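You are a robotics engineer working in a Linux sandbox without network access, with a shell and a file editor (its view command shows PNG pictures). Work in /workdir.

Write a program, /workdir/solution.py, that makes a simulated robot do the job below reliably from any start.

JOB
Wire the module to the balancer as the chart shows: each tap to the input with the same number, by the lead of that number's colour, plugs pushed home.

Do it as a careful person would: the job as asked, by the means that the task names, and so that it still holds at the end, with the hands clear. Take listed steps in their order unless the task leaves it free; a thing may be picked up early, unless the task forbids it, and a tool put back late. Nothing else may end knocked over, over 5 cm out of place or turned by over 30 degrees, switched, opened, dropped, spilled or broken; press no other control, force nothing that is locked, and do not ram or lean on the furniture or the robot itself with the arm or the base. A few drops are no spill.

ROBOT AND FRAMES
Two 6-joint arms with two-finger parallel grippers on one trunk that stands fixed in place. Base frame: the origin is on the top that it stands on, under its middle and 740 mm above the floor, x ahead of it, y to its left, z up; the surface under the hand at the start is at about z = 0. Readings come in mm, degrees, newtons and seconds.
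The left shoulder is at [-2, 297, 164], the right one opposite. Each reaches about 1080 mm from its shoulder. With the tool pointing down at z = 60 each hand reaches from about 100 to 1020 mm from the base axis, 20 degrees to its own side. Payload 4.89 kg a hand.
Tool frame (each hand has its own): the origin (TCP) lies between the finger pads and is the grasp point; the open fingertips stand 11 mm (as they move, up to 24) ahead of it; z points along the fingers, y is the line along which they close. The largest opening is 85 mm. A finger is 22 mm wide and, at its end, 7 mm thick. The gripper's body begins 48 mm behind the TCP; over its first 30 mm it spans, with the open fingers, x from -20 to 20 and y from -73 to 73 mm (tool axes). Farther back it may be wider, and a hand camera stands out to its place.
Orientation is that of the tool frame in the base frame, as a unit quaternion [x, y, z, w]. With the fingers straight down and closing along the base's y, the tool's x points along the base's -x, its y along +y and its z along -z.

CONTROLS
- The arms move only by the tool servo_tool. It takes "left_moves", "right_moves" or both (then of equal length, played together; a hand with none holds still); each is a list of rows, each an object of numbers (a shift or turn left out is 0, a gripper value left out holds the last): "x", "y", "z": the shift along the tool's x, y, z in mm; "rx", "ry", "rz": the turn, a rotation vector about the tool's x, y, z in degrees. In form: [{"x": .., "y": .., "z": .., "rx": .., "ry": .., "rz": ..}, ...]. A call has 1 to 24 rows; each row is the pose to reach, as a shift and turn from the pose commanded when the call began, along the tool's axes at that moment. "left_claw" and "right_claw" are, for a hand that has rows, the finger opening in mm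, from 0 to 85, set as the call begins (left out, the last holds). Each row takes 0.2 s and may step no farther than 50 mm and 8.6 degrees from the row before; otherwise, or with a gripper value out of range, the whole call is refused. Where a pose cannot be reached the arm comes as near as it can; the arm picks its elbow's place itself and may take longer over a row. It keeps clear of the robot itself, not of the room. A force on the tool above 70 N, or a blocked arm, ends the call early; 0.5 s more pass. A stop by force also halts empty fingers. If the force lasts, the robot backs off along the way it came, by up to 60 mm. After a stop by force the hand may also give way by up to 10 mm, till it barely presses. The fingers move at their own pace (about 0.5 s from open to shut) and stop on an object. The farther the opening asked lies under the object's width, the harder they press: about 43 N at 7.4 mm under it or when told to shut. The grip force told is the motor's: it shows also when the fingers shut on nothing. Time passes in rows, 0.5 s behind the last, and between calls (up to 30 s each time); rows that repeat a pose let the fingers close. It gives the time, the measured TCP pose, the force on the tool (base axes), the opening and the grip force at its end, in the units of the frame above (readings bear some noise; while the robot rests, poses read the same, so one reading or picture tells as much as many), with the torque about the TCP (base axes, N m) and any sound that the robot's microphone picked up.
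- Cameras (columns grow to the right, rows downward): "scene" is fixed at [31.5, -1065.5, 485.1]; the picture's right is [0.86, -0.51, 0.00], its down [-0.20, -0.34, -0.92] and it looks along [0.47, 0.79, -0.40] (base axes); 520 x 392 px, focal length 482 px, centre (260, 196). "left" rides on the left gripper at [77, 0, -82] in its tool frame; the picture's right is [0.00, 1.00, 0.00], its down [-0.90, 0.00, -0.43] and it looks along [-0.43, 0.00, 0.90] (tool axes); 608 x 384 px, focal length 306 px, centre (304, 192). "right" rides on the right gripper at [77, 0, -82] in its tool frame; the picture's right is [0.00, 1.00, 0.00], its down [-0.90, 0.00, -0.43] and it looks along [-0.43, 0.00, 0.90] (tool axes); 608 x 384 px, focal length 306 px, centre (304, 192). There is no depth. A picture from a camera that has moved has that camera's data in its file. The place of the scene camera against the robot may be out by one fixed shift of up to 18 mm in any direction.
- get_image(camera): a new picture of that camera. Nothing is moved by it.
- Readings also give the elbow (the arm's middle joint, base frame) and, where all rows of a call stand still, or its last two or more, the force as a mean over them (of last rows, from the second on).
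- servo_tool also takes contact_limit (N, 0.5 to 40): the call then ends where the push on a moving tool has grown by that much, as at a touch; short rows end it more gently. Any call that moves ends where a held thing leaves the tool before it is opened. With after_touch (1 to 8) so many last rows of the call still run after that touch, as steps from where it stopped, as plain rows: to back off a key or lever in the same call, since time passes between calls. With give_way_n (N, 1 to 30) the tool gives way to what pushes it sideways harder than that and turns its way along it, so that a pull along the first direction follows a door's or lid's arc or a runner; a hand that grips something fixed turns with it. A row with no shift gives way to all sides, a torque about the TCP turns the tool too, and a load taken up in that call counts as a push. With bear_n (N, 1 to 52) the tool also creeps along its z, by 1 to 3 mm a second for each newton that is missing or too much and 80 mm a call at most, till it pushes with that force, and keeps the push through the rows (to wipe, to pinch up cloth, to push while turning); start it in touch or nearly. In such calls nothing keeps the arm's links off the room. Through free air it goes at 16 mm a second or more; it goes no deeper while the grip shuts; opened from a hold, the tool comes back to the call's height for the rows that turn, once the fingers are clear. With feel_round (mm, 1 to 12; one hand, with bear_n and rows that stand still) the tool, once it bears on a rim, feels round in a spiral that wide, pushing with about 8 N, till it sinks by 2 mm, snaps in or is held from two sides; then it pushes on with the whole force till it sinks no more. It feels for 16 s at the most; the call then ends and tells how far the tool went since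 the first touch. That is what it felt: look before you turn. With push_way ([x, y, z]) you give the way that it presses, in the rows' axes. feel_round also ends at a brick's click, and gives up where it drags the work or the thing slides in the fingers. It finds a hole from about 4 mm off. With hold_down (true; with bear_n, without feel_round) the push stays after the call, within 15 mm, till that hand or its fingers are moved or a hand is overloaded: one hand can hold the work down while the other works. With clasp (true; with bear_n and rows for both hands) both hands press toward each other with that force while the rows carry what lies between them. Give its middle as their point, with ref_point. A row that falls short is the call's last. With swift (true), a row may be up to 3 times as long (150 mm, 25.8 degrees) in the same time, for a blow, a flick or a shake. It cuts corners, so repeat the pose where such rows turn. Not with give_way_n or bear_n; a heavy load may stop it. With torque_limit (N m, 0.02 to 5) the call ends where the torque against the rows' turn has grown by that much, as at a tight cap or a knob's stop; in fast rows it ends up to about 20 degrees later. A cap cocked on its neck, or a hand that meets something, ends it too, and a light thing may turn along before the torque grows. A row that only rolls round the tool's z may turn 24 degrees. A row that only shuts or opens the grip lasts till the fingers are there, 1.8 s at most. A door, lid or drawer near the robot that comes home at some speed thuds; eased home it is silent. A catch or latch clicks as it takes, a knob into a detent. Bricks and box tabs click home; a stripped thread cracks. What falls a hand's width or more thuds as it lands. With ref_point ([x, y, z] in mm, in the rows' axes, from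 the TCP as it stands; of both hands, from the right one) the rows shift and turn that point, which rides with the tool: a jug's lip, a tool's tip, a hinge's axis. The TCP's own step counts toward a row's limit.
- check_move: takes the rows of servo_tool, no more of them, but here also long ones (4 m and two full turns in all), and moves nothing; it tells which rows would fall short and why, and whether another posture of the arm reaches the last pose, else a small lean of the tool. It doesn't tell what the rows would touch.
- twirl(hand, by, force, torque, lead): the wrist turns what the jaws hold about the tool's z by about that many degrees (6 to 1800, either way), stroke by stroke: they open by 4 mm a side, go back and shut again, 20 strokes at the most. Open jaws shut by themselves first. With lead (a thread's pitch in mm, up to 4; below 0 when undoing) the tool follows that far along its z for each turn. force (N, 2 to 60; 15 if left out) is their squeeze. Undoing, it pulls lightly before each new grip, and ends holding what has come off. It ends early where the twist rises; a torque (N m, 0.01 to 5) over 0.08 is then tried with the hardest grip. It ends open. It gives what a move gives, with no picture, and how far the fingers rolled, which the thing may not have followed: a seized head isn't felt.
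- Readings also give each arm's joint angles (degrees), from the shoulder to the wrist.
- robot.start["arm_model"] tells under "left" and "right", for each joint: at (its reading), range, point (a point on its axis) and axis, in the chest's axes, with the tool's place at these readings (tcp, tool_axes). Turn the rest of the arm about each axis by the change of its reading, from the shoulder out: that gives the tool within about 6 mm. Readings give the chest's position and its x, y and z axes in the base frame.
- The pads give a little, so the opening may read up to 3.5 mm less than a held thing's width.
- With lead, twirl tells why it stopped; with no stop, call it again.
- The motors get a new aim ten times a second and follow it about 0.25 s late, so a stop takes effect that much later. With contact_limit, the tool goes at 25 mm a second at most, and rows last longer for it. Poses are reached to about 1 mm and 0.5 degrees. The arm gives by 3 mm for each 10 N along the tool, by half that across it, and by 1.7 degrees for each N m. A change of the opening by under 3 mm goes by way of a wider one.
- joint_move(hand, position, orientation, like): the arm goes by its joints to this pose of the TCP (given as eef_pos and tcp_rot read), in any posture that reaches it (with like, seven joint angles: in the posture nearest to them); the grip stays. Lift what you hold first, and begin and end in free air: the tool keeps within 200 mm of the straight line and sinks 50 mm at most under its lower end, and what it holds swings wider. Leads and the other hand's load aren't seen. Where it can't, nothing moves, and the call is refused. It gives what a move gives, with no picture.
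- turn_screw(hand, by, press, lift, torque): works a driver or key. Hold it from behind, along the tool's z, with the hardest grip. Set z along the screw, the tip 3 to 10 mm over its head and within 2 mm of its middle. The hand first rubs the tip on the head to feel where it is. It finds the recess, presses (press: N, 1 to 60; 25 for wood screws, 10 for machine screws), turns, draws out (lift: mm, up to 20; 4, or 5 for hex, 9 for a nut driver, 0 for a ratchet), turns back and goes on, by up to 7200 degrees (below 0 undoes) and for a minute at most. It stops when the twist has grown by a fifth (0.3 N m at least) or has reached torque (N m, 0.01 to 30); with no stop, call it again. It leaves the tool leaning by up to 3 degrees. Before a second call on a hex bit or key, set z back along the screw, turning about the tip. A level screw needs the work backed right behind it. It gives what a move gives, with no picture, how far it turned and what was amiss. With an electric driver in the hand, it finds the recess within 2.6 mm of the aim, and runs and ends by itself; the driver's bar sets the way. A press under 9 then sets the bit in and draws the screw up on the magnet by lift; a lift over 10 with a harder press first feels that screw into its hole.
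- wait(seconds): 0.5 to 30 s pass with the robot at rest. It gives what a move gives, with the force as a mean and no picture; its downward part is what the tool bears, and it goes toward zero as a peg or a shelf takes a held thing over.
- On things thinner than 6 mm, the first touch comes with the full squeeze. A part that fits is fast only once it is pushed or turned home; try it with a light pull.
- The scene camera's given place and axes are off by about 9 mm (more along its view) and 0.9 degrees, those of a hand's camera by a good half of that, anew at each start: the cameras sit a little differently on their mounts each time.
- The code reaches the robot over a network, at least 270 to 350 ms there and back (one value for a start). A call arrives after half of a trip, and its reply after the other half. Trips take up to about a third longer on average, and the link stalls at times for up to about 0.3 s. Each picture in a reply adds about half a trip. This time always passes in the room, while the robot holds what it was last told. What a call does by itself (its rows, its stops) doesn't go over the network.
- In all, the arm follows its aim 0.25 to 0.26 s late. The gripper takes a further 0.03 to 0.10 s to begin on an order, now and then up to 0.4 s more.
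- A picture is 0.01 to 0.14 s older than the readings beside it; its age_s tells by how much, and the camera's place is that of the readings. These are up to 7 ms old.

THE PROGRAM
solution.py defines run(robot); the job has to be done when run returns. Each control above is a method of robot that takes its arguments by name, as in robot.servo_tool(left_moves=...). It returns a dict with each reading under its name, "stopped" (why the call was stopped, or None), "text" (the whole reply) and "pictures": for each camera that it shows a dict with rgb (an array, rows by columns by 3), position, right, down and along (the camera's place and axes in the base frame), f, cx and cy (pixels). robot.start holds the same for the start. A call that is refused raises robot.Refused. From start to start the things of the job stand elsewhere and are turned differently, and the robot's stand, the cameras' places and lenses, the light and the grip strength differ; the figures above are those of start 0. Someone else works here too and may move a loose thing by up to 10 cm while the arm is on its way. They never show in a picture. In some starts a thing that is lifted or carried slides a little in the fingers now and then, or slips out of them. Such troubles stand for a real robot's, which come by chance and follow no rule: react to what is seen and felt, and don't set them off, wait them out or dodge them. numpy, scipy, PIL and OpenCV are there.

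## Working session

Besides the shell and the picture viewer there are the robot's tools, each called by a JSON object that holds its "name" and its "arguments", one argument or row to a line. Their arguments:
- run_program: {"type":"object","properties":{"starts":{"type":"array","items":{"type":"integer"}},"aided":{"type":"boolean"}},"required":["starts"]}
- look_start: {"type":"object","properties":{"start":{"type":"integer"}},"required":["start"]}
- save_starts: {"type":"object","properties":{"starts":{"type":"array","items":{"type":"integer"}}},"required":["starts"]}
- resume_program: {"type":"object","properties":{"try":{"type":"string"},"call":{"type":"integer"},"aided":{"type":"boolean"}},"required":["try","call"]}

Start 0 reads:
t: 0.0
left_eef_pos: [560.8, 20.1, 359.6]
left_tcp_rot: [0.0, 1.0, 0.0, 0.0]
left_wrist_force: [-0.2, -0.5, 0.1]
left_ft_torque: [0.01, -0.01, 0.02]
left_grip_width: 85.2
left_grip_force: 0.0
left_joint angles: [26.6, 18.7, 0.0, 66.1, 84.9, 90.0, 26.6]
left_elbow: [180.6, 352.2, 566.6]
right_eef_pos: [451.0, -435.2, 355.7]
right_tcp_rot: [0.0, 1.0, 0.0, 0.0]
right_wrist_force: [0.0, 0.0, -0.4]
right_ft_torque: [0.02, -0.01, -0.02]
right_grip_width: 85.0
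right_grip_force: 0.2
right_joint angles: [-22.3, -16.9, 0.0, 102.9, 86.0, 90.0, -22.3]
right_elbow: [-49.9, -368.2, 570.2]
chest position: [0.0, 0.0, 163.9]
chest axes: [[1.0, 0.0004, 0.0], [-0.0004, 1.0, 0.0], [0.0, 0.0, 1.0]]
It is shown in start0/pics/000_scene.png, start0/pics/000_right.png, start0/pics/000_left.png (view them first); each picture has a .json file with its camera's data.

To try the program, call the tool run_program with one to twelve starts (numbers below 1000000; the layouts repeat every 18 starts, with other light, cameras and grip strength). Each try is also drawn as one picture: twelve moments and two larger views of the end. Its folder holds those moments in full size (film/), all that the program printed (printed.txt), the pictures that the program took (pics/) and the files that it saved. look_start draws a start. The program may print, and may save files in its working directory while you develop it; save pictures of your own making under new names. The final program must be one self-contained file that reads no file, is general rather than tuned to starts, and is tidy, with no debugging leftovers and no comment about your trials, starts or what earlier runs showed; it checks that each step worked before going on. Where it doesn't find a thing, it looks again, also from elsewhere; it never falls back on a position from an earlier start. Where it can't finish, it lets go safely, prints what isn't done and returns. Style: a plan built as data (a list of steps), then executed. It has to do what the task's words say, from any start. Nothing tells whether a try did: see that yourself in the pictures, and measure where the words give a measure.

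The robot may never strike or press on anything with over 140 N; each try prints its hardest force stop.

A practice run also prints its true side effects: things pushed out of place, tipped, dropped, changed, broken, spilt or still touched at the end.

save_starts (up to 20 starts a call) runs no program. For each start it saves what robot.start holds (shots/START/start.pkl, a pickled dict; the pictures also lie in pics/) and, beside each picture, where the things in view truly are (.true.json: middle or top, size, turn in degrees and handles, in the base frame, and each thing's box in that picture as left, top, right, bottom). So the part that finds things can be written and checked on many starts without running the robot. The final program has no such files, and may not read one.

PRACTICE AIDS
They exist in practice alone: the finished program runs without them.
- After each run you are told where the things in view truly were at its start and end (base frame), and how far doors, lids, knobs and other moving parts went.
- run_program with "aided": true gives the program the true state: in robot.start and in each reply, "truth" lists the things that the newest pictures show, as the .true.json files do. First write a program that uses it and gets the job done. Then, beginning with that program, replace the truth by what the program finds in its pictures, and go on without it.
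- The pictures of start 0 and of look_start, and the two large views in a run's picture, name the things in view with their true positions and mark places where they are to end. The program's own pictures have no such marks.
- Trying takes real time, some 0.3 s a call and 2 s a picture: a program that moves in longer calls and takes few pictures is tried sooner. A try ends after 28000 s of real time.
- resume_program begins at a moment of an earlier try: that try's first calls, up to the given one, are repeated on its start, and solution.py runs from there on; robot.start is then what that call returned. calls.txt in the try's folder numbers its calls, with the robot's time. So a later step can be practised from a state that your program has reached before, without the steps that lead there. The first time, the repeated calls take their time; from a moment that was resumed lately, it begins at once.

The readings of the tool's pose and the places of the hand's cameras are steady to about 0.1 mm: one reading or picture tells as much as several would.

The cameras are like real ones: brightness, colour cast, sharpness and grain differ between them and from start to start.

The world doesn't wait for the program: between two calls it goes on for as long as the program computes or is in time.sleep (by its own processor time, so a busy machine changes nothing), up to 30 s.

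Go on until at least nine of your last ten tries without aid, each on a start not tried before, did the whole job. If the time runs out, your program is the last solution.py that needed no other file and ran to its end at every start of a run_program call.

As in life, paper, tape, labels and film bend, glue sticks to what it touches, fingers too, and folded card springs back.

```bash
cd /workdir; ls -laR . | head -50; cat start0/pics/*.json; nproc; free -g; python3 -c "import cv2, scipy, numpy; print(cv2.__version__, scipy.__version__, numpy.__version__)"
```

```text
.:
total 16
drwxr-xr-x  4 agent agent 4096 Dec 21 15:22 .
drwxr-xr-x 22 root  root  4096 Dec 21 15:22 ..
drwxr-xr-x  2 agent agent 4096 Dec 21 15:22 pics
drwxr-xr-x  3 agent agent 4096 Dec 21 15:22 start0

./pics:
total 8
drwxr-xr-x 2 agent agent 4096 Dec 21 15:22 .
drwxr-xr-x 4 agent agent 4096 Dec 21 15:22 ..

./start0:
total 12
drwxr-xr-x 3 agent agent 4096 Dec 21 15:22 .
drwxr-xr-x 4 agent agent 4096 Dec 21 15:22 ..
drwxr-xr-x 2 agent agent 4096 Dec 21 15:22 pics

./start0/pics:
total 900
drwxr-xr-x 2 agent agent   4096 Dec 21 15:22 .
drwxr-xr-x 3 agent agent   4096 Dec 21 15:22 ..
-rw-r--r-- 1 agent agent    192 Jan  1  1970 000_left.json
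-rw-r--r-- 1 agent agent 305495 Jan  1  1970 000_left.png
-rw-r--r-- 1 agent agent    194 Jan  1  1970 000_right.json
-rw-r--r-- 1 agent agent 276467 Jan  1  1970 000_right.png
-rw-r--r-- 1 agent agent    192 Jan  1  1970 000_scene.json
-rw-r--r-- 1 agent agent 313206 Jan  1  1970 000_scene.png
{"position": [483.5, 20.9, 441.4], "right": [-0.0011, 1.0, 0.0022], "down": [0.9017, -0.0001, 0.4323], "along": [0.4323, 0.0025, -0.9017], "f": 305.8, "cx": 304.0, "cy": 192.0, "age_s": 0.053}{"position": [374.5, -434.8, 437.3], "right": [-0.0004, 1.0, 0.0024], "down": [0.9016, -0.0006, 0.4327], "along": [0.4327, 0.0024, -0.9016], "f": 305.8, "cx": 304.0, "cy": 192.0, "age_s": 0.052}{"position": [31.5, -1065.5, 485.1], "right": [0.8608, -0.509, 0.0], "down": [-0.2021, -0.3417, -0.9178], "along": [0.4672, 0.79, -0.397], "f": 482.5, "cx": 260.0, "cy": 196.0, "age_s": 0.077}2
               total        used        free      shared  buff/cache   available
Mem:               3           0           3           0           0           3
Swap:              0           0           0
4.12.0 1.16.1 2.3.5
```

View /workdir/start0/pics/000_scene.png

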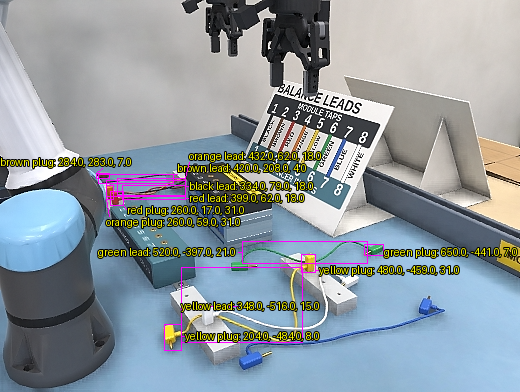

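View /workdir/start0/pics/000_left.png

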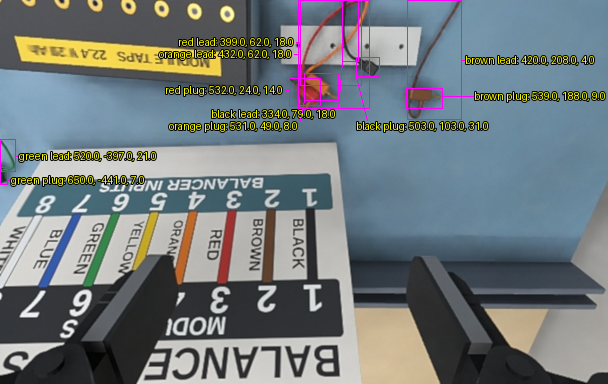

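View /workdir/start0/pics/000_right.png

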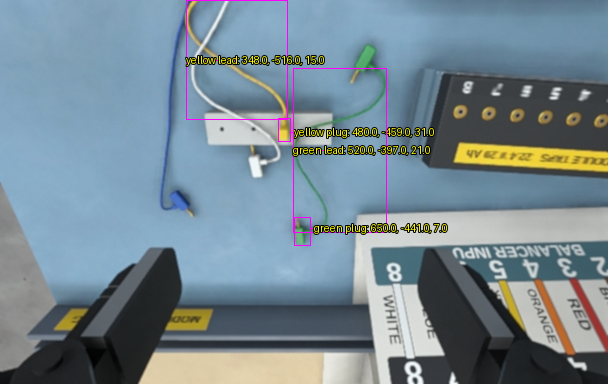

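{"name": "save_starts", "arguments": {
  "starts": [0,1,2,3,4,5,6,7,8,9,10,11,12,13,14,15,16,17]
}}

```text
shots/0: start.pkl, pics/000_scene.true.json, pics/000_right.true.json, pics/000_left.true.json
shots/1: start.pkl, pics/000_scene.true.json, pics/000_right.true.json, pics/000_left.true.json
shots/2: start.pkl, pics/000_scene.true.json, pics/000_right.true.json, pics/000_left.true.json
shots/3: start.pkl, pics/000_scene.true.json, pics/000_right.true.json, pics/000_left.true.json
shots/4: start.pkl, pics/000_scene.true.json, pics/000_right.true.json, pics/000_left.true.json
shots/5: start.pkl, pics/000_scene.true.json, pics/000_right.true.json, pics/000_left.true.json
shots/6: start.pkl, pics/000_scene.true.json, pics/000_right.true.json, pics/000_left.true.json
shots/7: start.pkl, pics/000_scene.true.json, pics/000_right.true.json, pics/000_left.true.json
shots/8: start.pkl, pics/000_scene.true.json, pics/000_right.true.json, pics/000_left.true.json
shots/9: start.pkl, pics/000_scene.true.json, pics/000_right.true.json, pics/000_left.true.json
shots/10: start.pkl, pics/000_scene.true.json, pics/000_right.true.json, pics/000_left.true.json
shots/11: start.pkl, pics/000_scene.true.json, pics/000_right.true.json, pics/000_left.true.json
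shots/12: start.pkl, pics/000_scene.true.json, pics/000_right.true.json, pics/000_left.true.json
shots/13: start.pkl, pics/000_scene.true.json, pics/000_right.true.json, pics/000_left.true.json
shots/14: start.pkl, pics/000_scene.true.json, pics/000_right.true.json, pics/000_left.true.json
shots/15: start.pkl, pics/000_scene.true.json, pics/000_right.true.json, pics/000_left.true.json
shots/16: start.pkl, pics/000_scene.true.json, pics/000_right.true.json, pics/000_left.true.json
shots/17: start.pkl, pics/000_scene.true.json, pics/000_right.true.json, pics/000_left.true.json
```

{"name": "look_start", "arguments": {
  "start": 1
}}

```text
t: 0.0
left_eef_pos: [569.5, 257.9, 292.3]
left_tcp_rot: [0.0, 1.0, 0.0, 0.0]
left_wrist_force: [-0.2, 1.1, 0.0]
left_ft_torque: [0.02, -0.03, -0.01]
left_grip_width: 85.2
left_grip_force: 0.0
left_joint angles: [3.1, 3.9, 0.0, 94.0, 97.9, 90.0, 3.1]
left_elbow: [86.6, 412.0, 589.4]
right_eef_pos: [570.1, -246.2, 341.1]
right_tcp_rot: [0.0, 1.0, 0.0, 0.0]
right_wrist_force: [-0.1, -0.1, 0.4]
right_ft_torque: [0.02, 0.0, 0.01]
right_grip_width: 85.2
right_grip_force: 0.1
right_joint angles: [4.4, 4.0, 0.0, 86.7, 90.7, 90.0, 4.4]
right_elbow: [90.7, -411.5, 589.2]
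chest position: [0.1, 0.2, 164.0]
chest axes: [[1.0, 0.0, 0.0], [0.0, 1.0, 0.0], [0.0, 0.0, 1.0]]
pictures: runs/002_start1/pics/000_scene.png, runs/002_start1/pics/000_right.png, runs/002_start1/pics/000_left.png
```

```bash
cd /workdir; ls -R shots/0 runs; python3 -c "
import json,pickle
for c in ['scene','left','right']:
    d=json.load(open(f'shots/0/pics/000_{c}.true.json'))
    print(c)
    for x in (d if isinstance(d,list) else d.items()): print('  ',x)
s=pickle.load(open('shots/0/start.pkl','rb'))
for k,v in s.items():
    if k!='pictures': print(k,v)
print({k:(v.keys()) for k,v in s['pictures'].items()})
"
```

```text
runs:
002_start1

runs/002_start1:
pics

runs/002_start1/pics:
000_left.json
000_left.png
000_right.json
000_right.png
000_scene.json
000_scene.png

shots/0:
pics
start.pkl

shots/0/pics:
000_left.json
000_left.png
000_left.true.json
000_right.json
000_right.png
000_right.true.json
000_scene.json
000_scene.png
000_scene.true.json
scene
   ('time_s', 0.0)
   ('things', [{'name': 'black lead', 'centre': [334.0, 79.0, 18.0], 'corners': [[207.0, 101.0, 7.0], [201.0, 72.0, 5.0], [489.0, 78.0, 35.0], [495.0, 89.0, 35.0]], 'top_z': 35.0, 'box': [106, 180, 185, 196]}, {'name': 'black plug', 'centre': [503.0, 103.0, 31.0], 'size': [13.0, 15.0, 50.0], 'yaw': 148.0, 'tilt': 1, 'foot_top_z': [6.0, 56.0]}, {'name': 'brown lead', 'centre': [420.0, 208.0, 4.0], 'corners': [[274.0, 245.0, 5.0], [563.0, 173.0, 2.0], [569.0, 180.0, 10.0], [279.0, 268.0, 9.0]], 'top_z': 14.0, 'box': [98, 174, 173, 183]}, {'name': 'brown plug', 'centre': [539.0, 188.0, 9.0], 'size': [13.0, 15.0, 50.0], 'yaw': -52.0, 'tilt': 81, 'foot_top_z': [-3.0, 20.0]}, {'name': 'brown plug', 'centre': [284.0, 283.0, 7.0], 'size': [13.0, 15.0, 50.0], 'yaw': -123.0, 'tilt': 90, 'foot_top_z': [0.0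, 14.0], 'box': [96, 173, 109, 178]}, {'name': 'red lead', 'centre': [399.0, 62.0, 18.0], 'corners': [[276.0, 17.0, 35.0], [276.0, 17.0, 35.0], [524.0, 24.0, 29.0], [524.0, 24.0, 29.0]], 'top_z': 43.0, 'box': [122, 185, 185, 199]}, {'name': 'red plug', 'centre': [532.0, 24.0, 14.0], 'size': [13.0, 15.0, 50.0], 'yaw': 133.0, 'tilt': 60, 'foot_top_z': [-7.0, 35.0]}, {'name': 'red plug', 'centre': [260.0, 17.0, 31.0], 'size': [13.0, 15.0, 50.0], 'yaw': 90.0, 'tilt': 0, 'foot_top_z': [6.0, 56.0], 'box': [110, 191, 123, 205]}, {'name': 'orange lead', 'centre': [432.0, 62.0, 18.0], 'corners': [[276.0, 59.0, 35.0], [552.0, 20.0, 4.0], [555.0, 28.0, 13.0], [276.0, 59.0, 35.0]], 'top_z': 35.0, 'box': [117, 178, 185, 195]}, {'name': 'orange plug', 'centre': [531.0, 49.0, 8.0], 'size': [13.0, 15.0, 50.0], 'yaw': -34.0, 'tilt': 90, 'foot_top_z': [0.0, 16.0]}, {'name': 'orange plug', 'centre': [260.0, 59.0, 31.0], 'size': [13.0, 15.0, 50.0], 'yaw': 90.0, 'tilt': 0, 'foot_top_z': [6.0, 56.0], 'box': [106, 185, 113, 199]}, {'name': 'yellow lead', 'centre': [348.0, -516.0, 15.0], 'corners': [[220.0, -485.0, 10.0], [220.0, -485.0, 10.0], [464.0, -459.0, 35.0], [464.0, -459.0, 35.0]], 'top_z': 35.0, 'box': [181, 267, 302, 342]}, {'name': 'yellow plug', 'centre': [480.0, -459.0, 31.0], 'size': [13.0, 15.0, 50.0], 'yaw': 90.0, 'tilt': 0, 'foot_top_z': [6.0, 56.0], 'box': [301, 254, 315, 272]}, {'name': 'yellow plug', 'centre': [204.0, -484.0, 8.0], 'size': [13.0, 15.0, 50.0], 'yaw': -16.0, 'tilt': 90, 'foot_top_z': [0.0, 15.0], 'box': [164, 324, 181, 350]}, {'name': 'green lead', 'centre': [520.0, -397.0, 21.0], 'corners': [[405.0, -344.0, 7.0], [652.0, -424.0, 7.0], [650.0, -412.0, 5.0], [415.0, -331.0, 7.0]], 'top_z': 30.0, 'box': [242, 241, 367, 263]}, {'name': 'green plug', 'centre': [650.0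, -441.0, 7.0], 'size': [13.0, 15.0, 50.0], 'yaw': -64.0, 'tilt': 90, 'foot_top_z': [0.0, 13.0], 'box': [364, 244, 383, 255]}])
left
   ('time_s', 0.0)
   ('things', [{'name': 'black lead', 'centre': [334.0, 79.0, 18.0], 'corners': [[207.0, 101.0, 7.0], [201.0, 72.0, 5.0], [489.0, 78.0, 35.0], [495.0, 89.0, 35.0]], 'top_z': 35.0, 'box': [342, 0, 358, 61]}, {'name': 'black plug', 'centre': [503.0, 103.0, 31.0], 'size': [13.0, 15.0, 50.0], 'yaw': 148.0, 'tilt': 1, 'foot_top_z': [6.0, 56.0], 'box': [356, 57, 379, 76]}, {'name': 'brown lead', 'centre': [420.0, 208.0, 4.0], 'corners': [[274.0, 245.0, 5.0], [563.0, 173.0, 2.0], [569.0, 180.0, 10.0], [279.0, 268.0, 9.0]], 'top_z': 14.0, 'box': [407, 0, 461, 119]}, {'name': 'brown plug', 'centre': [539.0, 188.0, 9.0], 'size': [13.0, 15.0, 50.0], 'yaw': -52.0, 'tilt': 81, 'foot_top_z': [-3.0, 20.0], 'box': [406, 88, 442, 108]}, {'name': 'brown plug', 'centre': [284.0, 283.0, 7.0], 'size': [13.0, 15.0, 50.0], 'yaw': -123.0, 'tilt': 90, 'foot_top_z': [0.0, 14.0]}, {'name': 'red lead', 'centre': [399.0, 62.0, 18.0], 'corners': [[276.0, 17.0, 35.0], [276.0, 17.0, 35.0], [524.0, 24.0, 29.0], [524.0, 24.0, 29.0]], 'top_z': 43.0, 'box': [300, 0, 361, 85]}, {'name': 'red plug', 'centre': [532.0, 24.0, 14.0], 'size': [13.0, 15.0, 50.0], 'yaw': 133.0, 'tilt': 60, 'foot_top_z': [-7.0, 35.0], 'box': [289, 78, 320, 105]}, {'name': 'red plug', 'centre': [260.0, 17.0, 31.0], 'size': [13.0, 15.0, 50.0], 'yaw': 90.0, 'tilt': 0, 'foot_top_z': [6.0, 56.0]}, {'name': 'orange lead', 'centre': [432.0, 62.0, 18.0], 'corners': [[276.0, 59.0, 35.0], [552.0, 20.0, 4.0], [555.0, 28.0, 13.0], [276.0, 59.0, 35.0]], 'top_z': 35.0, 'box': [298, 0, 369, 108]}, {'name': 'orange plug', 'centre': [531.0, 49.0, 8.0], 'size': [13.0, 15.0, 50.0], 'yaw': -34.0, 'tilt':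 90, 'foot_top_z': [0.0, 16.0], 'box': [304, 73, 338, 100]}, {'name': 'orange plug', 'centre': [260.0, 59.0, 31.0], 'size': [13.0, 15.0, 50.0], 'yaw': 90.0, 'tilt': 0, 'foot_top_z': [6.0, 56.0]}, {'name': 'yellow lead', 'centre': [348.0, -516.0, 15.0], 'corners': [[220.0, -485.0, 10.0], [220.0, -485.0, 10.0], [464.0, -459.0, 35.0], [464.0, -459.0, 35.0]], 'top_z': 35.0}, {'name': 'yellow plug', 'centre': [480.0, -459.0, 31.0], 'size': [13.0, 15.0, 50.0], 'yaw': 90.0, 'tilt': 0, 'foot_top_z': [6.0, 56.0]}, {'name': 'yellow plug', 'centre': [204.0, -484.0, 8.0], 'size': [13.0, 15.0, 50.0], 'yaw': -16.0, 'tilt': 90, 'foot_top_z': [0.0, 15.0]}, {'name': 'green lead', 'centre': [520.0, -397.0, 21.0], 'corners': [[405.0, -344.0, 7.0], [652.0, -424.0, 7.0], [650.0, -412.0, 5.0], [415.0, -331.0, 7.0]], 'top_z': 30.0, 'box': [0, 139, 15, 171]}, {'name': 'green plug', 'centre': [650.0, -441.0, 7.0], 'size': [13.0, 15.0, 50.0], 'yaw': -64.0, 'tilt': 90, 'foot_top_z': [0.0, 13.0], 'box': [0, 167, 7, 184]}])
right
   ('time_s', 0.0)
   ('things', [{'name': 'black lead', 'centre': [334.0, 79.0, 18.0], 'corners': [[207.0, 101.0, 7.0], [201.0, 72.0, 5.0], [489.0, 78.0, 35.0], [495.0, 89.0, 35.0]], 'top_z': 35.0}, {'name': 'black plug', 'centre': [503.0, 103.0, 31.0], 'size': [13.0, 15.0, 50.0], 'yaw': 148.0, 'tilt': 1, 'foot_top_z': [6.0, 56.0]}, {'name': 'brown lead', 'centre': [420.0, 208.0, 4.0], 'corners': [[274.0, 245.0, 5.0], [563.0, 173.0, 2.0], [569.0, 180.0, 10.0], [279.0, 268.0, 9.0]], 'top_z': 14.0}, {'name': 'brown plug', 'centre': [539.0, 188.0, 9.0], 'size': [13.0, 15.0, 50.0], 'yaw': -52.0, 'tilt': 81, 'foot_top_z': [-3.0, 20.0]}, {'name': 'brown plug', 'centre': [284.0, 283.0, 7.0], 'size': [13.0, 15.0, 50.0], 'yaw': -123.0, 'tilt': 90, 'foot_top_z': [0.0, 14.0]}, {'name':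 'red lead', 'centre': [399.0, 62.0, 18.0], 'corners': [[276.0, 17.0, 35.0], [276.0, 17.0, 35.0], [524.0, 24.0, 29.0], [524.0, 24.0, 29.0]], 'top_z': 43.0}, {'name': 'red plug', 'centre': [532.0, 24.0, 14.0], 'size': [13.0, 15.0, 50.0], 'yaw': 133.0, 'tilt': 60, 'foot_top_z': [-7.0, 35.0]}, {'name': 'red plug', 'centre': [260.0, 17.0, 31.0], 'size': [13.0, 15.0, 50.0], 'yaw': 90.0, 'tilt': 0, 'foot_top_z': [6.0, 56.0]}, {'name': 'orange lead', 'centre': [432.0, 62.0, 18.0], 'corners': [[276.0, 59.0, 35.0], [552.0, 20.0, 4.0], [555.0, 28.0, 13.0], [276.0, 59.0, 35.0]], 'top_z': 35.0}, {'name': 'orange plug', 'centre': [531.0, 49.0, 8.0], 'size': [13.0, 15.0, 50.0], 'yaw': -34.0, 'tilt': 90, 'foot_top_z': [0.0, 16.0]}, {'name': 'orange plug', 'centre': [260.0, 59.0, 31.0], 'size': [13.0, 15.0, 50.0], 'yaw': 90.0, 'tilt': 0, 'foot_top_z': [6.0, 56.0]}, {'name': 'yellow lead', 'centre': [348.0, -516.0, 15.0], 'corners': [[220.0, -485.0, 10.0], [220.0, -485.0, 10.0], [464.0, -459.0, 35.0], [464.0, -459.0, 35.0]], 'top_z': 35.0, 'box': [186, 0, 287, 119]}, {'name': 'yellow plug', 'centre': [480.0, -459.0, 31.0], 'size': [13.0, 15.0, 50.0], 'yaw': 90.0, 'tilt': 0, 'foot_top_z': [6.0, 56.0], 'box': [278, 118, 290, 141]}, {'name': 'yellow plug', 'centre': [204.0, -484.0, 8.0], 'size': [13.0, 15.0, 50.0], 'yaw': -16.0, 'tilt': 90, 'foot_top_z': [0.0, 15.0]}, {'name': 'green lead', 'centre': [520.0, -397.0, 21.0], 'corners': [[405.0, -344.0, 7.0], [652.0, -424.0, 7.0], [650.0, -412.0, 5.0], [415.0, -331.0, 7.0]], 'top_z': 30.0, 'box': [293, 68, 386, 232]}, {'name': 'green plug', 'centre': [650.0, -441.0, 7.0], 'size': [13.0, 15.0, 50.0], 'yaw': -64.0, 'tilt': 90, 'foot_top_z': [0.0, 13.0], 'box': [294, 217, 310, 245]}])
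stopped None
text t: 0.0
left_eef_pos: [560.8, 20.1, 359.6]
left_tcp_rot: [0.0, 1.0, 0.0, 0.0]
left_wrist_force: [-0.2, -0.5, 0.1]
left_ft_torque: [0.01, -0.01, 0.02]
left_grip_width: 85.2
left_grip_force: 0.0
left_joint angles: [26.6, 18.7, 0.0, 66.1, 84.9, 90.0, 26.6]
left_elbow: [180.6, 352.2, 566.6]
right_eef_pos: [451.0, -435.2, 355.7]
right_tcp_rot: [0.0, 1.0, 0.0, 0.0]
right_wrist_force: [0.0, 0.0, -0.4]
right_ft_torque: [0.02, -0.01, -0.02]
right_grip_width: 85.0
right_grip_force: 0.2
right_joint angles: [-22.3, -16.9, 0.0, 102.9, 86.0, 90.0, -22.3]
right_elbow: [-49.9, -368.2, 570.2]
chest position: [0.0, 0.0, 163.9]
chest axes: [[1.0, 0.0004, 0.0], [-0.0004, 1.0, 0.0], [0.0, 0.0, 1.0]]
t 0.0
left_eef_pos [560.8, 20.1, 359.6]
left_tcp_rot [0.0, 1.0, 0.0, 0.0]
left_wrist_force [-0.2, -0.5, 0.1]
left_ft_torque [0.01, -0.01, 0.02]
left_grip_width 85.2
left_grip_force 0.0
left_joint angles [26.6, 18.7, 0.0, 66.1, 84.9, 90.0, 26.6]
left_elbow [180.6, 352.2, 566.6]
right_eef_pos [451.0, -435.2, 355.7]
right_tcp_rot [0.0, 1.0, 0.0, 0.0]
right_wrist_force [0.0, 0.0, -0.4]
right_ft_torque [0.02, -0.01, -0.02]
right_grip_width 85.0
right_grip_force 0.2
right_joint angles [-22.3, -16.9, 0.0, 102.9, 86.0, 90.0, -22.3]
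right_elbow [-49.9, -368.2, 570.2]
chest position [0.0, 0.0, 163.9]
chest axes [[1.0, 0.0004, 0.0], [-0.0004, 1.0, 0.0], [0.0, 0.0, 1.0]]
arm_model {'left': {'at': [26.58, 18.72, 0.0, 66.14, 84.86, 90.0, 26.61], 'range': [[-170.0, 170.0], [-95.0, 112.0], [0.0, 0.0], [2.0, 164.0], [-66.0, 273.0], [-170.0, 170.0], [-175.0, 175.0]], 'point': [[60.0, 420.0, 0.0], [-1.8, 296.6, 0.0], [-1.8, 296.6, 0.0], [178.8, 352.7, 402.6], [528.0, 178.0, 437.7], [471.2, 64.4, 437.7], [560.6, 19.7, 337.7]], 'axis': [[0.0, 0.0, -1.0], [0.4475, 0.8943, 0.0], [0.0, 0.0, 0.0], [0.4475, 0.8943, 0.0], [-0.4475, -0.8943, 0.0], [0.8943, -0.4475, 0.0], [0.0, 0.0001, 1.0]], 'slides': [False, False, False, False, False, False, False], 'tcp': [560.6, 19.6, 195.6], 'tool_axes': [[-1.0, -0.0004, 0.0], [-0.0004, 1.0, -0.0001], [0.0, -0.0001, -1.0]]}, 'right': {'at': [-22.27, -16.93, 0.0, 102.92, 86.01, 89.99, -22.28], 'range': [[-170.0, 170.0], [-95.0, 112.0], [0.0, 0.0], [2.0, 164.0], [-66.0, 273.0], [-170.0, 170.0], [-175.0, 175.0]], 'point': [[60.0, -420.0, 0.0], [112.3, -292.3, 0.0], [112.3, -292.3, 0.0], [-51.9, -366.6, 406.6], [310.0, -514.8, 434.0], [358.1, -397.3, 434.0], [450.7, -435.2, 334.0]], 'axis': [[0.0, 0.0, 1.0], [0.3789, 0.9254, 0.0], [0.0, 0.0, 0.0], [0.3789, 0.9254, 0.0], [-0.3789, -0.9254, 0.0], [-0.9254, 0.3789, -0.0003], [0.0003, 0.0001, -1.0]], 'slides': [False, False, False, False, False, False, False], 'tcp': [450.8, -435.1, 192.0], 'tool_axes': [[-1.0, -0.0002, -0.0003], [-0.0002, 1.0, 0.0001], [0.0003, 0.0001, -1.0]]}}
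{'scene': dict_keys(['position', 'right', 'down', 'along', 'f', 'cx', 'cy', 'age_s', 'rgb']), 'right': dict_keys(['position', 'right', 'down', 'along', 'f', 'cx', 'cy', 'age_s', 'rgb']), 'left': dict_keys(['position', 'right', 'down', 'along', 'f', 'cx', 'cy', 'age_s', 'rgb'])}
```

```bash
cd /workdir; mkdir -p v; python3 -c "
import pickle,numpy as np,cv2
for g in range(3):
    rows=[]
    for i in range(g*6,g*6+6):
        s=pickle.load(open(f'shots/{i}/start.pkl','rb'))
        rows.append(s['pictures']['scene']['rgb'])
    im=np.vstack([np.hstack(rows[:3]),np.hstack(rows[3:])])
    cv2.imwrite(f'v/scenes{g}.png',im[:,:,::-1])
"
```

```text
(no output)
```

View /workdir/v/scenes0.png

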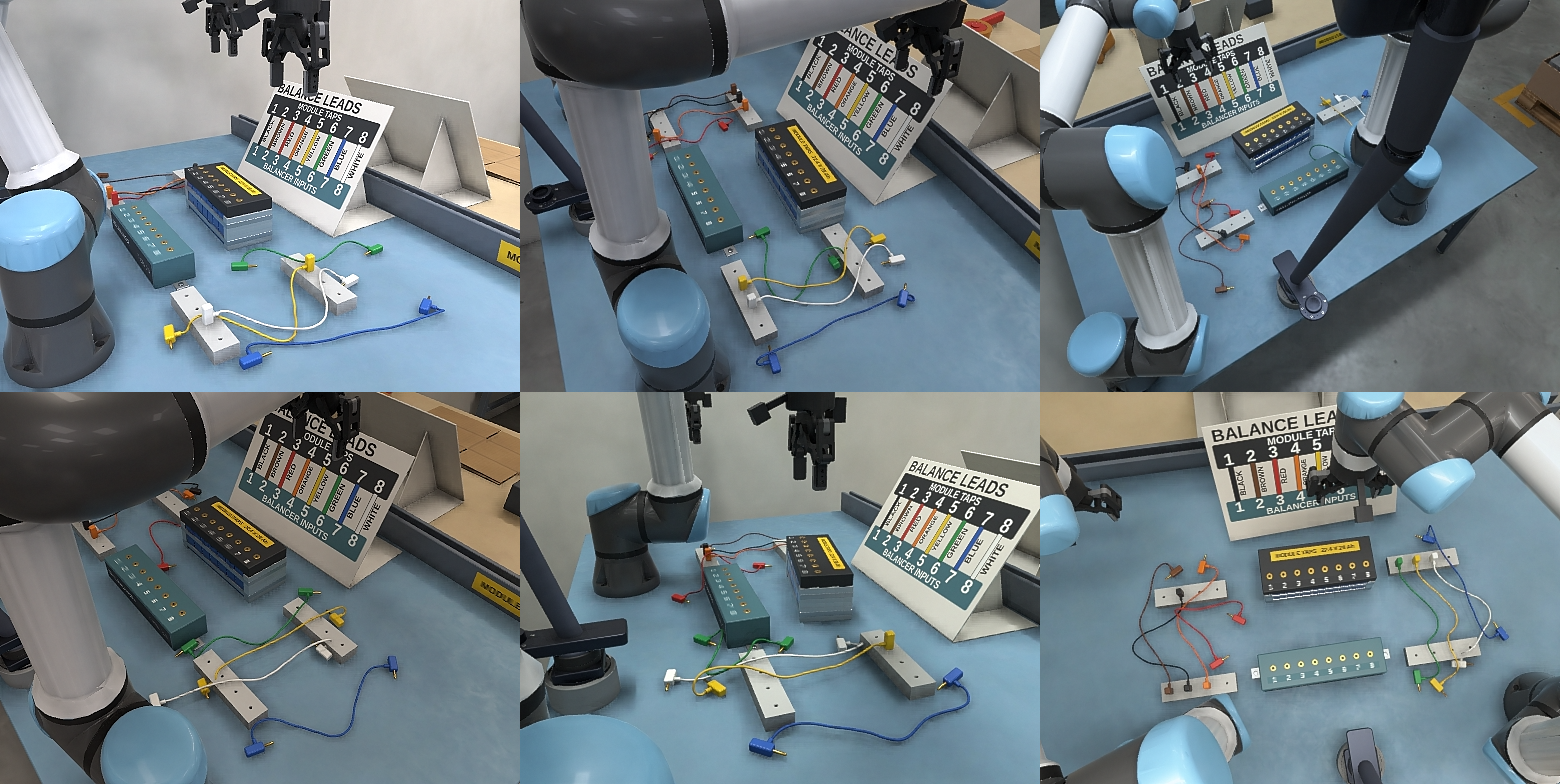

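View /workdir/v/scenes1.png

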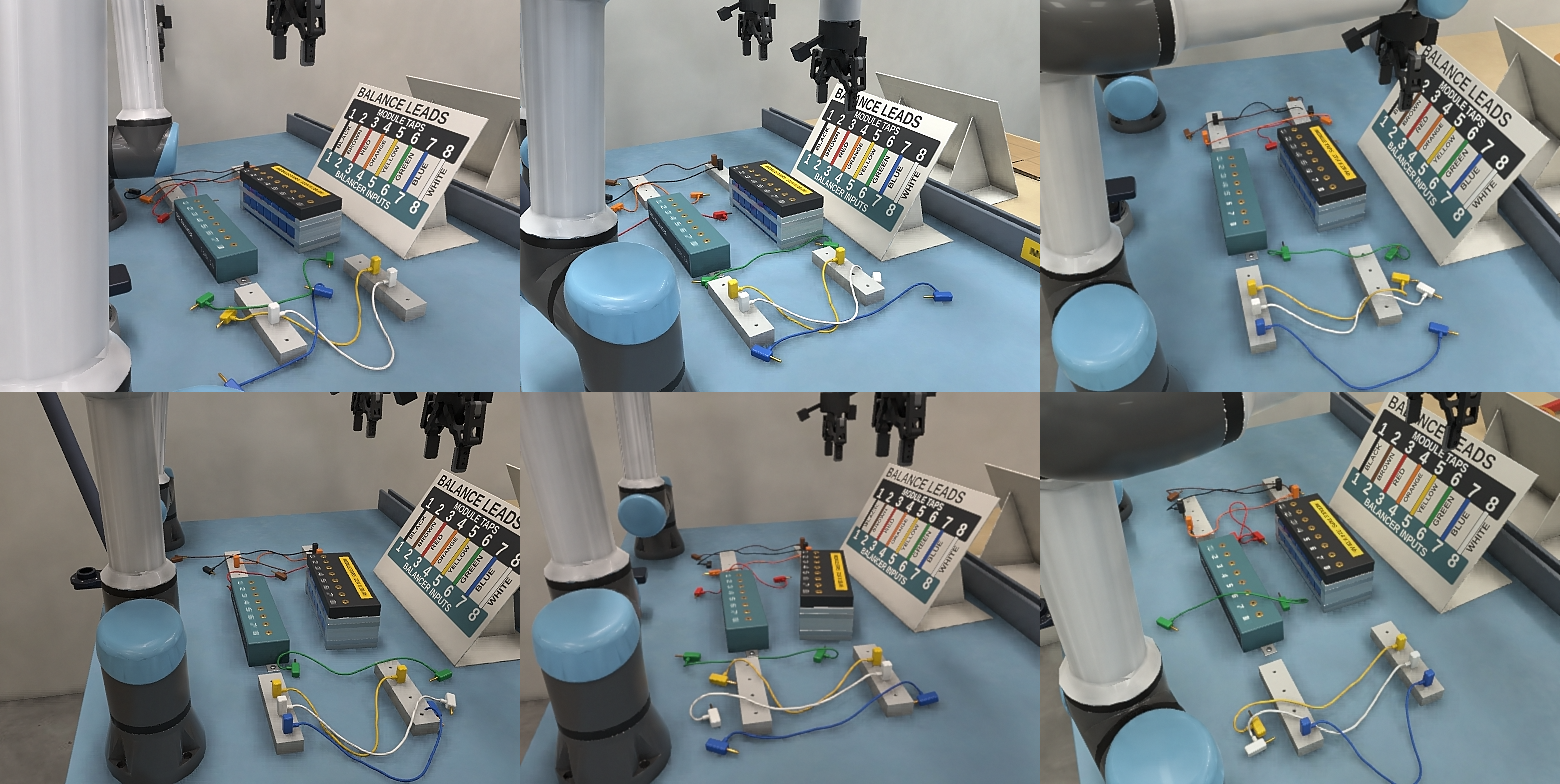

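View /workdir/v/scenes2.png

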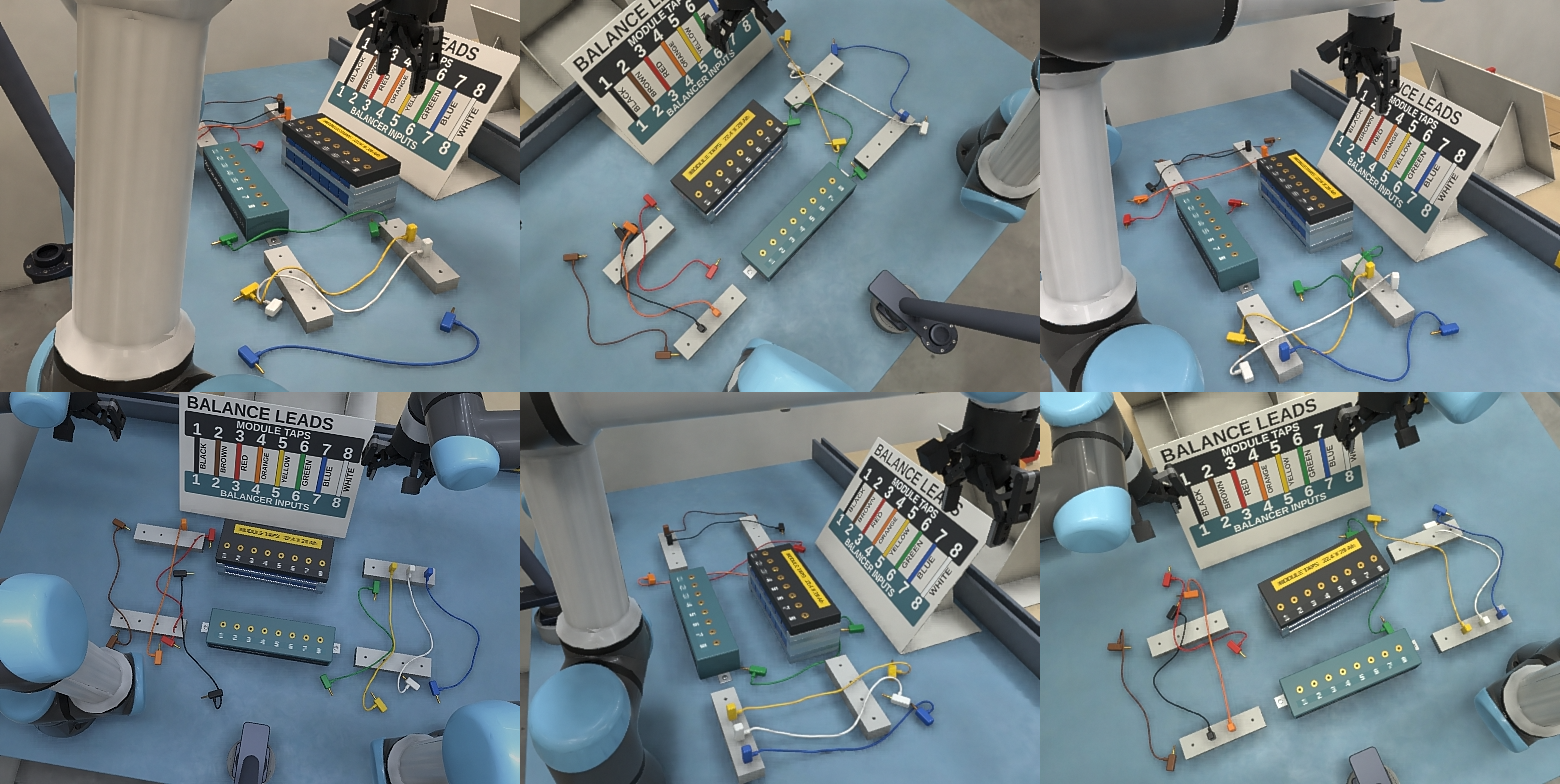

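```bash
cd /workdir; python3 -c "
import json,pickle
for i in range(18):
    d=json.load(open(f'shots/{i}/pics/000_scene.true.json'))
    s=pickle.load(open(f'shots/{i}/start.pkl','rb'))
    print(i, s['left_eef_pos'], s['right_eef_pos'], s['chest position'], s['arm_model']['left']['point'][0], s['pictures']['left']['f'],s['pictures']['right']['f'], s['pictures']['left']['rgb'].shape)
    print('   ',' | '.join(f\"{t['name'][:3]} {[int(v) for v in t['centre']]} t{t['tilt']}\" for t in d['things'] if 'plug' in t['name']), set(t['name'] for t in d['things'] if 'plug' not in t['name'] and 'lead' not in t['name']))
"
```

```text
0 [560.8, 20.1, 359.6] [451.0, -435.2, 355.7] [0.0, 0.0, 163.9] [60.0, 420.0, 0.0] 305.8 305.8 (384, 608, 3)
    bla [503, 103, 31] t1 | bro [539, 188, 9] t81 | bro [284, 283, 7] t90 | red [532, 24, 14] t60 | red [260, 17, 31] t0 | ora [531, 49, 8] t90 | ora [260, 59, 31] t0 | yel [480, -459, 31] t0 | yel [204, -484, 8] t90 | gre [650, -441, 7] t90 set()
1 [569.5, 257.9, 292.3] [570.1, -246.2, 341.1] [0.1, 0.2, 164.0] [60.0, 420.0, 0.0] 305.8 305.8 (384, 608, 3)
    bla [430, 251, 31] t0 | bla [164, 235, 7] t90 | bro [430, 293, 31] t0 | red [356, 199, 7] t90 | red [151, 150, 7] t90 | ora [430, 209, 31] t0 | ora [185, 183, 31] t2 | yel [501, -306, 7] t90 | yel [210, -309, 31] t0 | gre [397, -316, 12] t66 set()
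2 [560.5, -26.5, 317.3] [388.5, -879.7, 329.8] [0.1, -0.0, 164.1] [60.0, 420.0, 0.0] 305.8 305.8 (384, 608, 3)
    bla [530, 90, 7] t90 | bla [236, 93, 31] t2 | bro [373, 85, 10] t89 | bro [103, 160, 7] t90 | red [538, -7, 8] t90 | red [303, 39, 7] t90 | ora [480, 59, 31] t1 | ora [215, 50, 12] t66 | yel [543, -459, 7] t90 set()
3 [517.2, 322.8, 298.7] [527.9, -189.2, 363.1] [-0.0, 0.1, 163.9] [60.0, 420.0, 0.0] 305.8 305.8 (384, 608, 3)
    bla [564, 306, 7] t90 | bla [260, 301, 31] t0 | bro [485, 419, 8] t90 | red [487, 171, 10] t85 | red [343, 79, 7] t90 | ora [545, 285, 7] t90 | ora [260, 259, 31] t0 | yel [531, -272, 7] t90 | yel [223, -257, 14] t104 | gre [541, -188, 8] t90 set()
4 [287.2, 764.3, 290.4] [382.5, 67.7, 290.4] [0.1, -0.2, 163.9] [60.0, 420.0, 0.0] 305.8 305.8 (384, 608, 3)
    bla [574, 490, 7] t90 | bla [260, 501, 31] t0 | bro [280, 611, 7] t90 | red [391, 423, 7] t90 | red [172, 283, 7] t90 | ora [539, 469, 8] t90 | ora [260, 459, 31] t0 | yel [480, -59, 31] t0 | yel [187, -48, 7] t90 | gre [327, 31, 7] t90 set()
5 [522.1, 447.6, 299.3] [474.2, -21.8, 353.3] [-0.1, 0.2, 164.1] [60.0, 420.0, 0.0] 305.8 305.8 (384, 608, 3)
    bla [430, 351, 31] t0 | bla [210, 351, 31] t0 | bro [490, 370, 7] t90 | bro [210, 393, 31] t0 | red [359, 233, 8] t90 | red [263, 280, 7] t90 | ora [504, 297, 7] t90 | ora [210, 309, 31] t0 | yel [430, -209, 31] t0 | yel [131, -208, 7] t90 set()
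6 [349.8, 899.2, 299.9] [381.1, 75.2, 385.1] [0.1, -0.1, 164.1] [60.0, 420.0, 0.0] 305.8 305.8 (384, 608, 3)
    bla [480, 501, 31] t0 | bla [173, 547, 8] t90 | bro [523, 576, 8] t90 | bro [267, 684, 7] t90 | red [332, 397, 8] t90 | red [214, 361, 7] t90 | ora [480, 459, 31] t0 | ora [198, 468, 8] t90 | yel [480, -59, 31] t0 | yel [205, -42, 8] t90 set()
7 [582.4, 283.8, 333.4] [546.0, -128.4, 296.1] [0.1, 0.1, 164.1] [60.0, 420.0, 0.0] 305.8 305.8 (384, 608, 3)
    bla [480, 301, 31] t0 | bla [164, 311, 8] t90 | bro [480, 343, 31] t0 | bro [207, 390, 7] t90 | red [386, 71, 8] t80 | ora [381, 202, 7] t90 | ora [171, 224, 8] t90 | yel [480, -259, 31] t0 | yel [260, -259, 31] t0 | gre [515, -166, 7] t90 set()
8 [514.6, 331.1, 334.5] [547.9, -120.4, 311.8] [0.0, -0.1, 164.0] [60.0, 420.0, 0.0] 305.8 305.8 (384, 608, 3)
    bla [516, 309, 17] t88 | bla [260, 301, 31] t0 | bro [482, 400, 9] t83 | bro [186, 292, 8] t90 | red [530, 183, 7] t90 | red [392, 196, 7] t90 | ora [543, 282, 7] t90 | ora [228, 237, 25] t8 | yel [543, -281, 7] t90 | yel [260, -259, 31] t0 set()
9 [592.6, 208.0, 347.6] [550.3, -263.8, 387.5] [-0.1, -0.1, 164.1] [60.0, 420.0, 0.0] 305.8 305.8 (384, 608, 3)
    bla [480, 201, 31] t0 | bla [191, 181, 8] t90 | bro [363, 125, 10] t97 | bro [116, 279, 7] t90 | red [523, 122, 8] t90 | ora [480, 159, 31] t0 | ora [260, 159, 31] t0 | yel [480, -359, 31] t0 | yel [260, -359, 31] t0 | gre [568, -338, 7] t90 set()
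10 [553.3, 254.0, 293.9] [514.4, -223.9, 363.2] [0.0, 0.0, 164.0] [60.0, 420.0, 0.0] 305.8 305.8 (384, 608, 3)
    bla [480, 251, 31] t0 | bla [207, 272, 7] t90 | bro [480, 293, 31] t0 | bro [174, 324, 7] t90 | red [392, 122, 7] t90 | red [174, 77, 8] t90 | ora [480, 209, 31] t0 | ora [211, 197, 8] t90 | yel [480, -309, 31] t0 | yel [217, -283, 8] t90 set()
11 [483.4, 284.6, 361.1] [535.6, -166.5, 383.4] [-0.3, -0.1, 164.0] [60.0, 420.0, 0.0] 305.8 305.8 (384, 608, 3)
    bla [480, 301, 31] t0 | bla [236, 304, 31] t3 | bro [531, 303, 8] t90 | bro [243, 411, 7] t90 | red [375, 155, 7] t90 | red [321, 173, 7] t90 | ora [504, 254, 31] t0 | ora [237, 234, 31] t1 | yel [480, -259, 31] t0 | yel [199, -285, 7] t90 set()
12 [332.8, 507.0, 350.6] [473.6, 28.7, 283.3] [-0.1, -0.0, 163.9] [60.0, 420.0, 0.0] 305.8 305.8 (384, 608, 3)
    bla [480, 501, 31] t0 | bro [526, 622, 7] t90 | bro [211, 621, 7] t90 | red [371, 375, 7] t90 | ora [480, 459, 31] t0 | ora [214, 466, 9] t80 | yel [480, -59, 31] t0 | yel [184, -62, 7] t90 | gre [451, 8, 16] t87 | gre [192, 76, 7] t90 set()
13 [536.4, 413.7, 336.1] [545.4, -131.6, 297.3] [-0.0, -0.3, 164.0] [60.0, 420.0, 0.0] 305.8 305.8 (384, 608, 3)
    bla [547, 286, 7] t90 | bla [260, 301, 31] t0 | bro [572, 388, 7] t90 | bro [278, 388, 7] t90 | red [540, 192, 7] t90 | red [336, 199, 7] t90 | ora [522, 261, 14] t59 | ora [260, 259, 31] t0 | yel [613, -328, 7] t90 | yel [339, -197, 12] t94 set()
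14 [574.6, 411.4, 369.6] [547.5, -123.2, 311.8] [0.1, -0.1, 164.0] [60.0, 420.0, 0.0] 305.8 305.8 (384, 608, 3)
    bla [480, 301, 31] t0 | bla [207, 273, 8] t90 | bro [579, 358, 7] t90 | red [369, 107, 7] t90 | red [122, 165, 7] t90 | ora [504, 249, 31] t0 | ora [163, 246, 7] t90 | yel [480, -259, 31] t0 | yel [220, -262, 7] t90 | gre [521, -191, 7] t90 set()
15 [562.6, 411.7, 289.1] [530.1, -183.3, 333.6] [0.0, 0.1, 164.1] [60.0, 420.0, 0.0] 305.8 305.8 (384, 608, 3)
    bla [396, 229, 7] t90 | bla [125, 109, 9] t81 | bro [496, 406, 7] t90 | bro [213, 352, 8] t75 | red [493, 180, 19] t85 | red [223, 220, 16] t95 | ora [507, 248, 30] t11 | ora [196, 244, 7] t91 | yel [480, -259, 31] t0 | yel [169, -256, 7] t90 set()
16 [536.8, 163.0, 358.8] [583.9, -433.0, 375.7] [-0.2, 0.3, 163.9] [60.0, 420.0, 0.0] 305.8 305.8 (384, 608, 3)
    bla [556, 194, 8] t90 | bla [260, 201, 31] t0 | bro [490, 279, 7] t90 | bro [260, 243, 31] t0 | red [559, 98, 7] t90 | ora [495, 58, 7] t90 | ora [193, 103, 9] t82 | yel [575, -347, 7] t90 | yel [260, -359, 31] t0 | gre [554, -222, 7] t90 set()
17 [527.1, 192.4, 358.7] [523.9, -201.5, 359.6] [-0.1, -0.1, 164.0] [60.0, 420.0, 0.0] 305.8 305.8 (384, 608, 3)
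    bla [496, 241, 8] t90 | bla [210, 251, 31] t0 | bro [460, 376, 7] t90 | bro [204, 341, 7] t90 | red [576, 232, 7] t90 | red [359, 147, 8] t90 | ora [517, 206, 8] t90 | ora [210, 209, 31] t0 | yel [523, -259, 7] t90 | yel [210, -309, 31] t0 set()
```

```bash
cd /workdir; cat > solution.py <<'EOF'
import numpy as np, pickle, json
from scipy.spatial.transform import Rotation as Rot
def run(robot):
    st={'r':robot.start}
    print('truth0',json.dumps(robot.start.get('truth')))
    def pose(h):
        r=st['r']; return np.array(r[h+'_eef_pos']),Rot.from_quat(r[h+'_tcp_rot'])
    def go(h,p,R,**k):
        p0,R0=pose(h)
        d=R0.inv().apply(np.array(p,float)-p0); rv=(R0.inv()*R).as_rotvec(degrees=True)
        n=int(max(1,np.ceil(np.linalg.norm(d)/40),np.ceil(np.linalg.norm(rv)/8)))
        rows=[dict(zip(['x','y','z','rx','ry','rz'],map(float,np.r_[d,rv]*(i+1)/n))) for i in range(n)]
        r=robot.servo_tool(**{h+'_moves':rows},**k); st['r']=r
        print(h,p,r['stopped'],r[h+'_eef_pos'],list(r['pictures'].keys()))
        return r
    D=Rot.from_quat([0,1,0,0])
    def look(h,p,R=D):
        go(h,p,R)
        r=robot.get_image(camera=h)
        print(r.keys())
        print([ (t['name']) for t in r.get('truth',{}).get('things',[])] if isinstance(r.get('truth'),dict) else [t['name'] for t in r.get('truth',[])])
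        return r
    go('left',[400,300,330],D)
    r=look('right',[370,-180,300])
    print(r['text']); print(json.dumps(r.get('truth')))
    look('right',[470,-180,130])
    r=look('right',[260,-180,110]); print(json.dumps(r.get('truth')))
    look('right',[370,-480,250])
    look('right',[480,-470,90])
    look('right',[500,-520,70])
    look('right',[220,-490,70])
    look('right',[410,-330,60])
    go('right',[400,-450,300],D)
    look('left',[370,120,250])
    look('left',[530,60,80])
    look('left',[530,188,50])
    look('left',[260,50,90])
EOF
```

```text
(no output)
```

{"name": "run_program", "arguments": {
  "starts": [0],
  "aided": true
}}

```text
start 0: the program ran to its end; ended at 36 s after 26 calls; force stops 0; side effects: none; picture: runs/003_start0/film.png
truly, at the start (base frame, mm): black lead middle [334.0, 79.0, 18.0]; black plug middle [503.0, 103.0, 31.0], turned 148.0 degrees; brown lead middle [420.0, 208.0, 4.0]; brown plug middle [539.0, 188.0, 9.0], turned -52.0 degrees; brown plug middle [284.0, 283.0, 7.0], turned -123.0 degrees; red lead middle [399.0, 62.0, 18.0]; red plug middle [532.0, 24.0, 14.0], turned 133.0 degrees; red plug middle [260.0, 17.0, 31.0], turned 90.0 degrees; orange lead middle [432.0, 62.0, 18.0]; orange plug middle [531.0, 49.0, 8.0], turned -34.0 degrees; orange plug middle [260.0, 59.0, 31.0], turned 90.0 degrees; yellow lead middle [348.0, -516.0, 15.0]; yellow plug middle [480.0, -459.0, 31.0], turned 90.0 degrees; yellow plug middle [204.0, -484.0, 8.0], turned -16.0 degrees; green lead middle [520.0, -397.0, 21.0]; green plug middle [650.0, -441.0, 7.0], turned -64.0 degrees
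truly, at the end (base frame, mm): black lead middle [334.0, 79.0, 18.0]; black plug middle [214.0, 115.0, 7.0], turned -129.0 degrees; brown lead middle [420.0, 208.0, 4.0]; red lead middle [399.0, 62.0, 18.0]; red plug middle [260.0, 17.0, 31.0], turned 90.0 degrees; orange lead middle [432.0, 62.0, 18.0]; orange plug middle [260.0, 59.0, 31.0], turned 90.0 degrees; yellow lead middle [348.0, -516.0, 15.0]; yellow plug middle [480.0, -459.0, 31.0], turned 90.0 degrees; yellow plug middle [204.0, -484.0, 8.0], turned -16.0 degrees; green lead middle [520.0, -397.0, 21.0]; green plug middle [650.0, -441.0, 7.0], turned -64.0 degrees; green plug middle [401.0, -360.0, 7.0], turned -138.0 degrees; blue lead middle [452.0, -612.0, 5.0]; blue plug middle [604.0, -621.0, 7.0], turned 117.0 degrees; blue plug middle [295.0, -588.0, 7.0], turned -98.0 degrees
ug', 'orange plug', 'yellow lead', 'yellow plug', 'yellow plug', 'green lead', 'green plug']
right [500, -520, 70] None [499.9, -518.3, 68.6] []
dict_keys(['stopped', 'text', 'taken', 'truth', 'pictures'])
['black lead', 'black plug', 'brown lead', 'brown plug', 'brown plug', 'red lead', 'red plug', 'red plug', 'orange lead', 'orange plug', 'orange plug', 'yellow lead', 'yellow plug', 'yellow plug', 'green lead', 'green plug']
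right [220, -490, 70] None [253.1, -494.4, 68.4] []
dict_keys(['stopped', 'text', 'taken', 'truth', 'pictures'])
['black lead', 'black plug', 'brown lead', 'brown plug', 'brown plug', 'red lead', 'red plug', 'red plug', 'orange lead', 'orange plug', 'orange plug', 'yellow lead', 'yellow plug', 'yellow plug', 'green lead', 'green plug']
right [410, -330, 60] None [408.2, -326.7, 59.7] []
dict_keys(['stopped', 'text', 'taken', 'truth', 'pictures'])
['black lead', 'black plug', 'brown lead', 'brown plug', 'brown plug', 'red lead', 'red plug', 'red plug', 'orange lead', 'orange plug', 'orange plug', 'yellow lead', 'yellow plug', 'yellow plug', 'green lead', 'green plug']
right [400, -450, 300] None [402.5, -449.7, 299.3] []
left [370, 120, 250] None [369.8, 120.0, 248.7] []
dict_keys(['stopped', 'text', 'taken', 'truth', 'pictures'])
['black lead', 'black plug', 'brown lead', 'brown plug', 'brown plug', 'red lead', 'red plug', 'red plug', 'orange lead', 'orange plug', 'orange plug', 'yellow lead', 'yellow plug', 'yellow plug', 'green lead', 'green plug']
left [530, 60, 80] None [530.7, 57.4, 80.1] []
dict_keys(['stopped', 'text', 'taken', 'truth', 'pictures'])
['black lead', 'black plug', 'brown lead', 'brown plug', 'brown plug', 'red lead', 'red plug', 'red plug', 'orange lead', 'orange plug', 'orange plug', 'yellow lead', 'yellow plug', 'yellow plug', 'green lead', 'green plug']
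left [530, 188, 50] None [531.2, 189.9, 46.9] []
dict_keys(['stopped', 'text', 'taken', 'truth', 'pictures'])
['black lead', 'black plug', 'brown lead', 'brown plug', 'brown plug', 'red lead', 'red plug', 'orange lead', 'orange plug', 'orange plug', 'yellow lead', 'yellow plug', 'yellow plug', 'green lead', 'green plug', 'green plug']
left [260, 50, 90] None [258.3, 48.2, 90.7] []
dict_keys(['stopped', 'text', 'taken', 'truth', 'pictures'])
['black lead', 'black plug', 'brown lead', 'brown plug', 'red lead', 'red plug', 'orange lead', 'orange plug', 'yellow lead', 'yellow plug', 'yellow plug', 'green lead', 'green plug', 'green plug', 'blue lead', 'blue plug']
```

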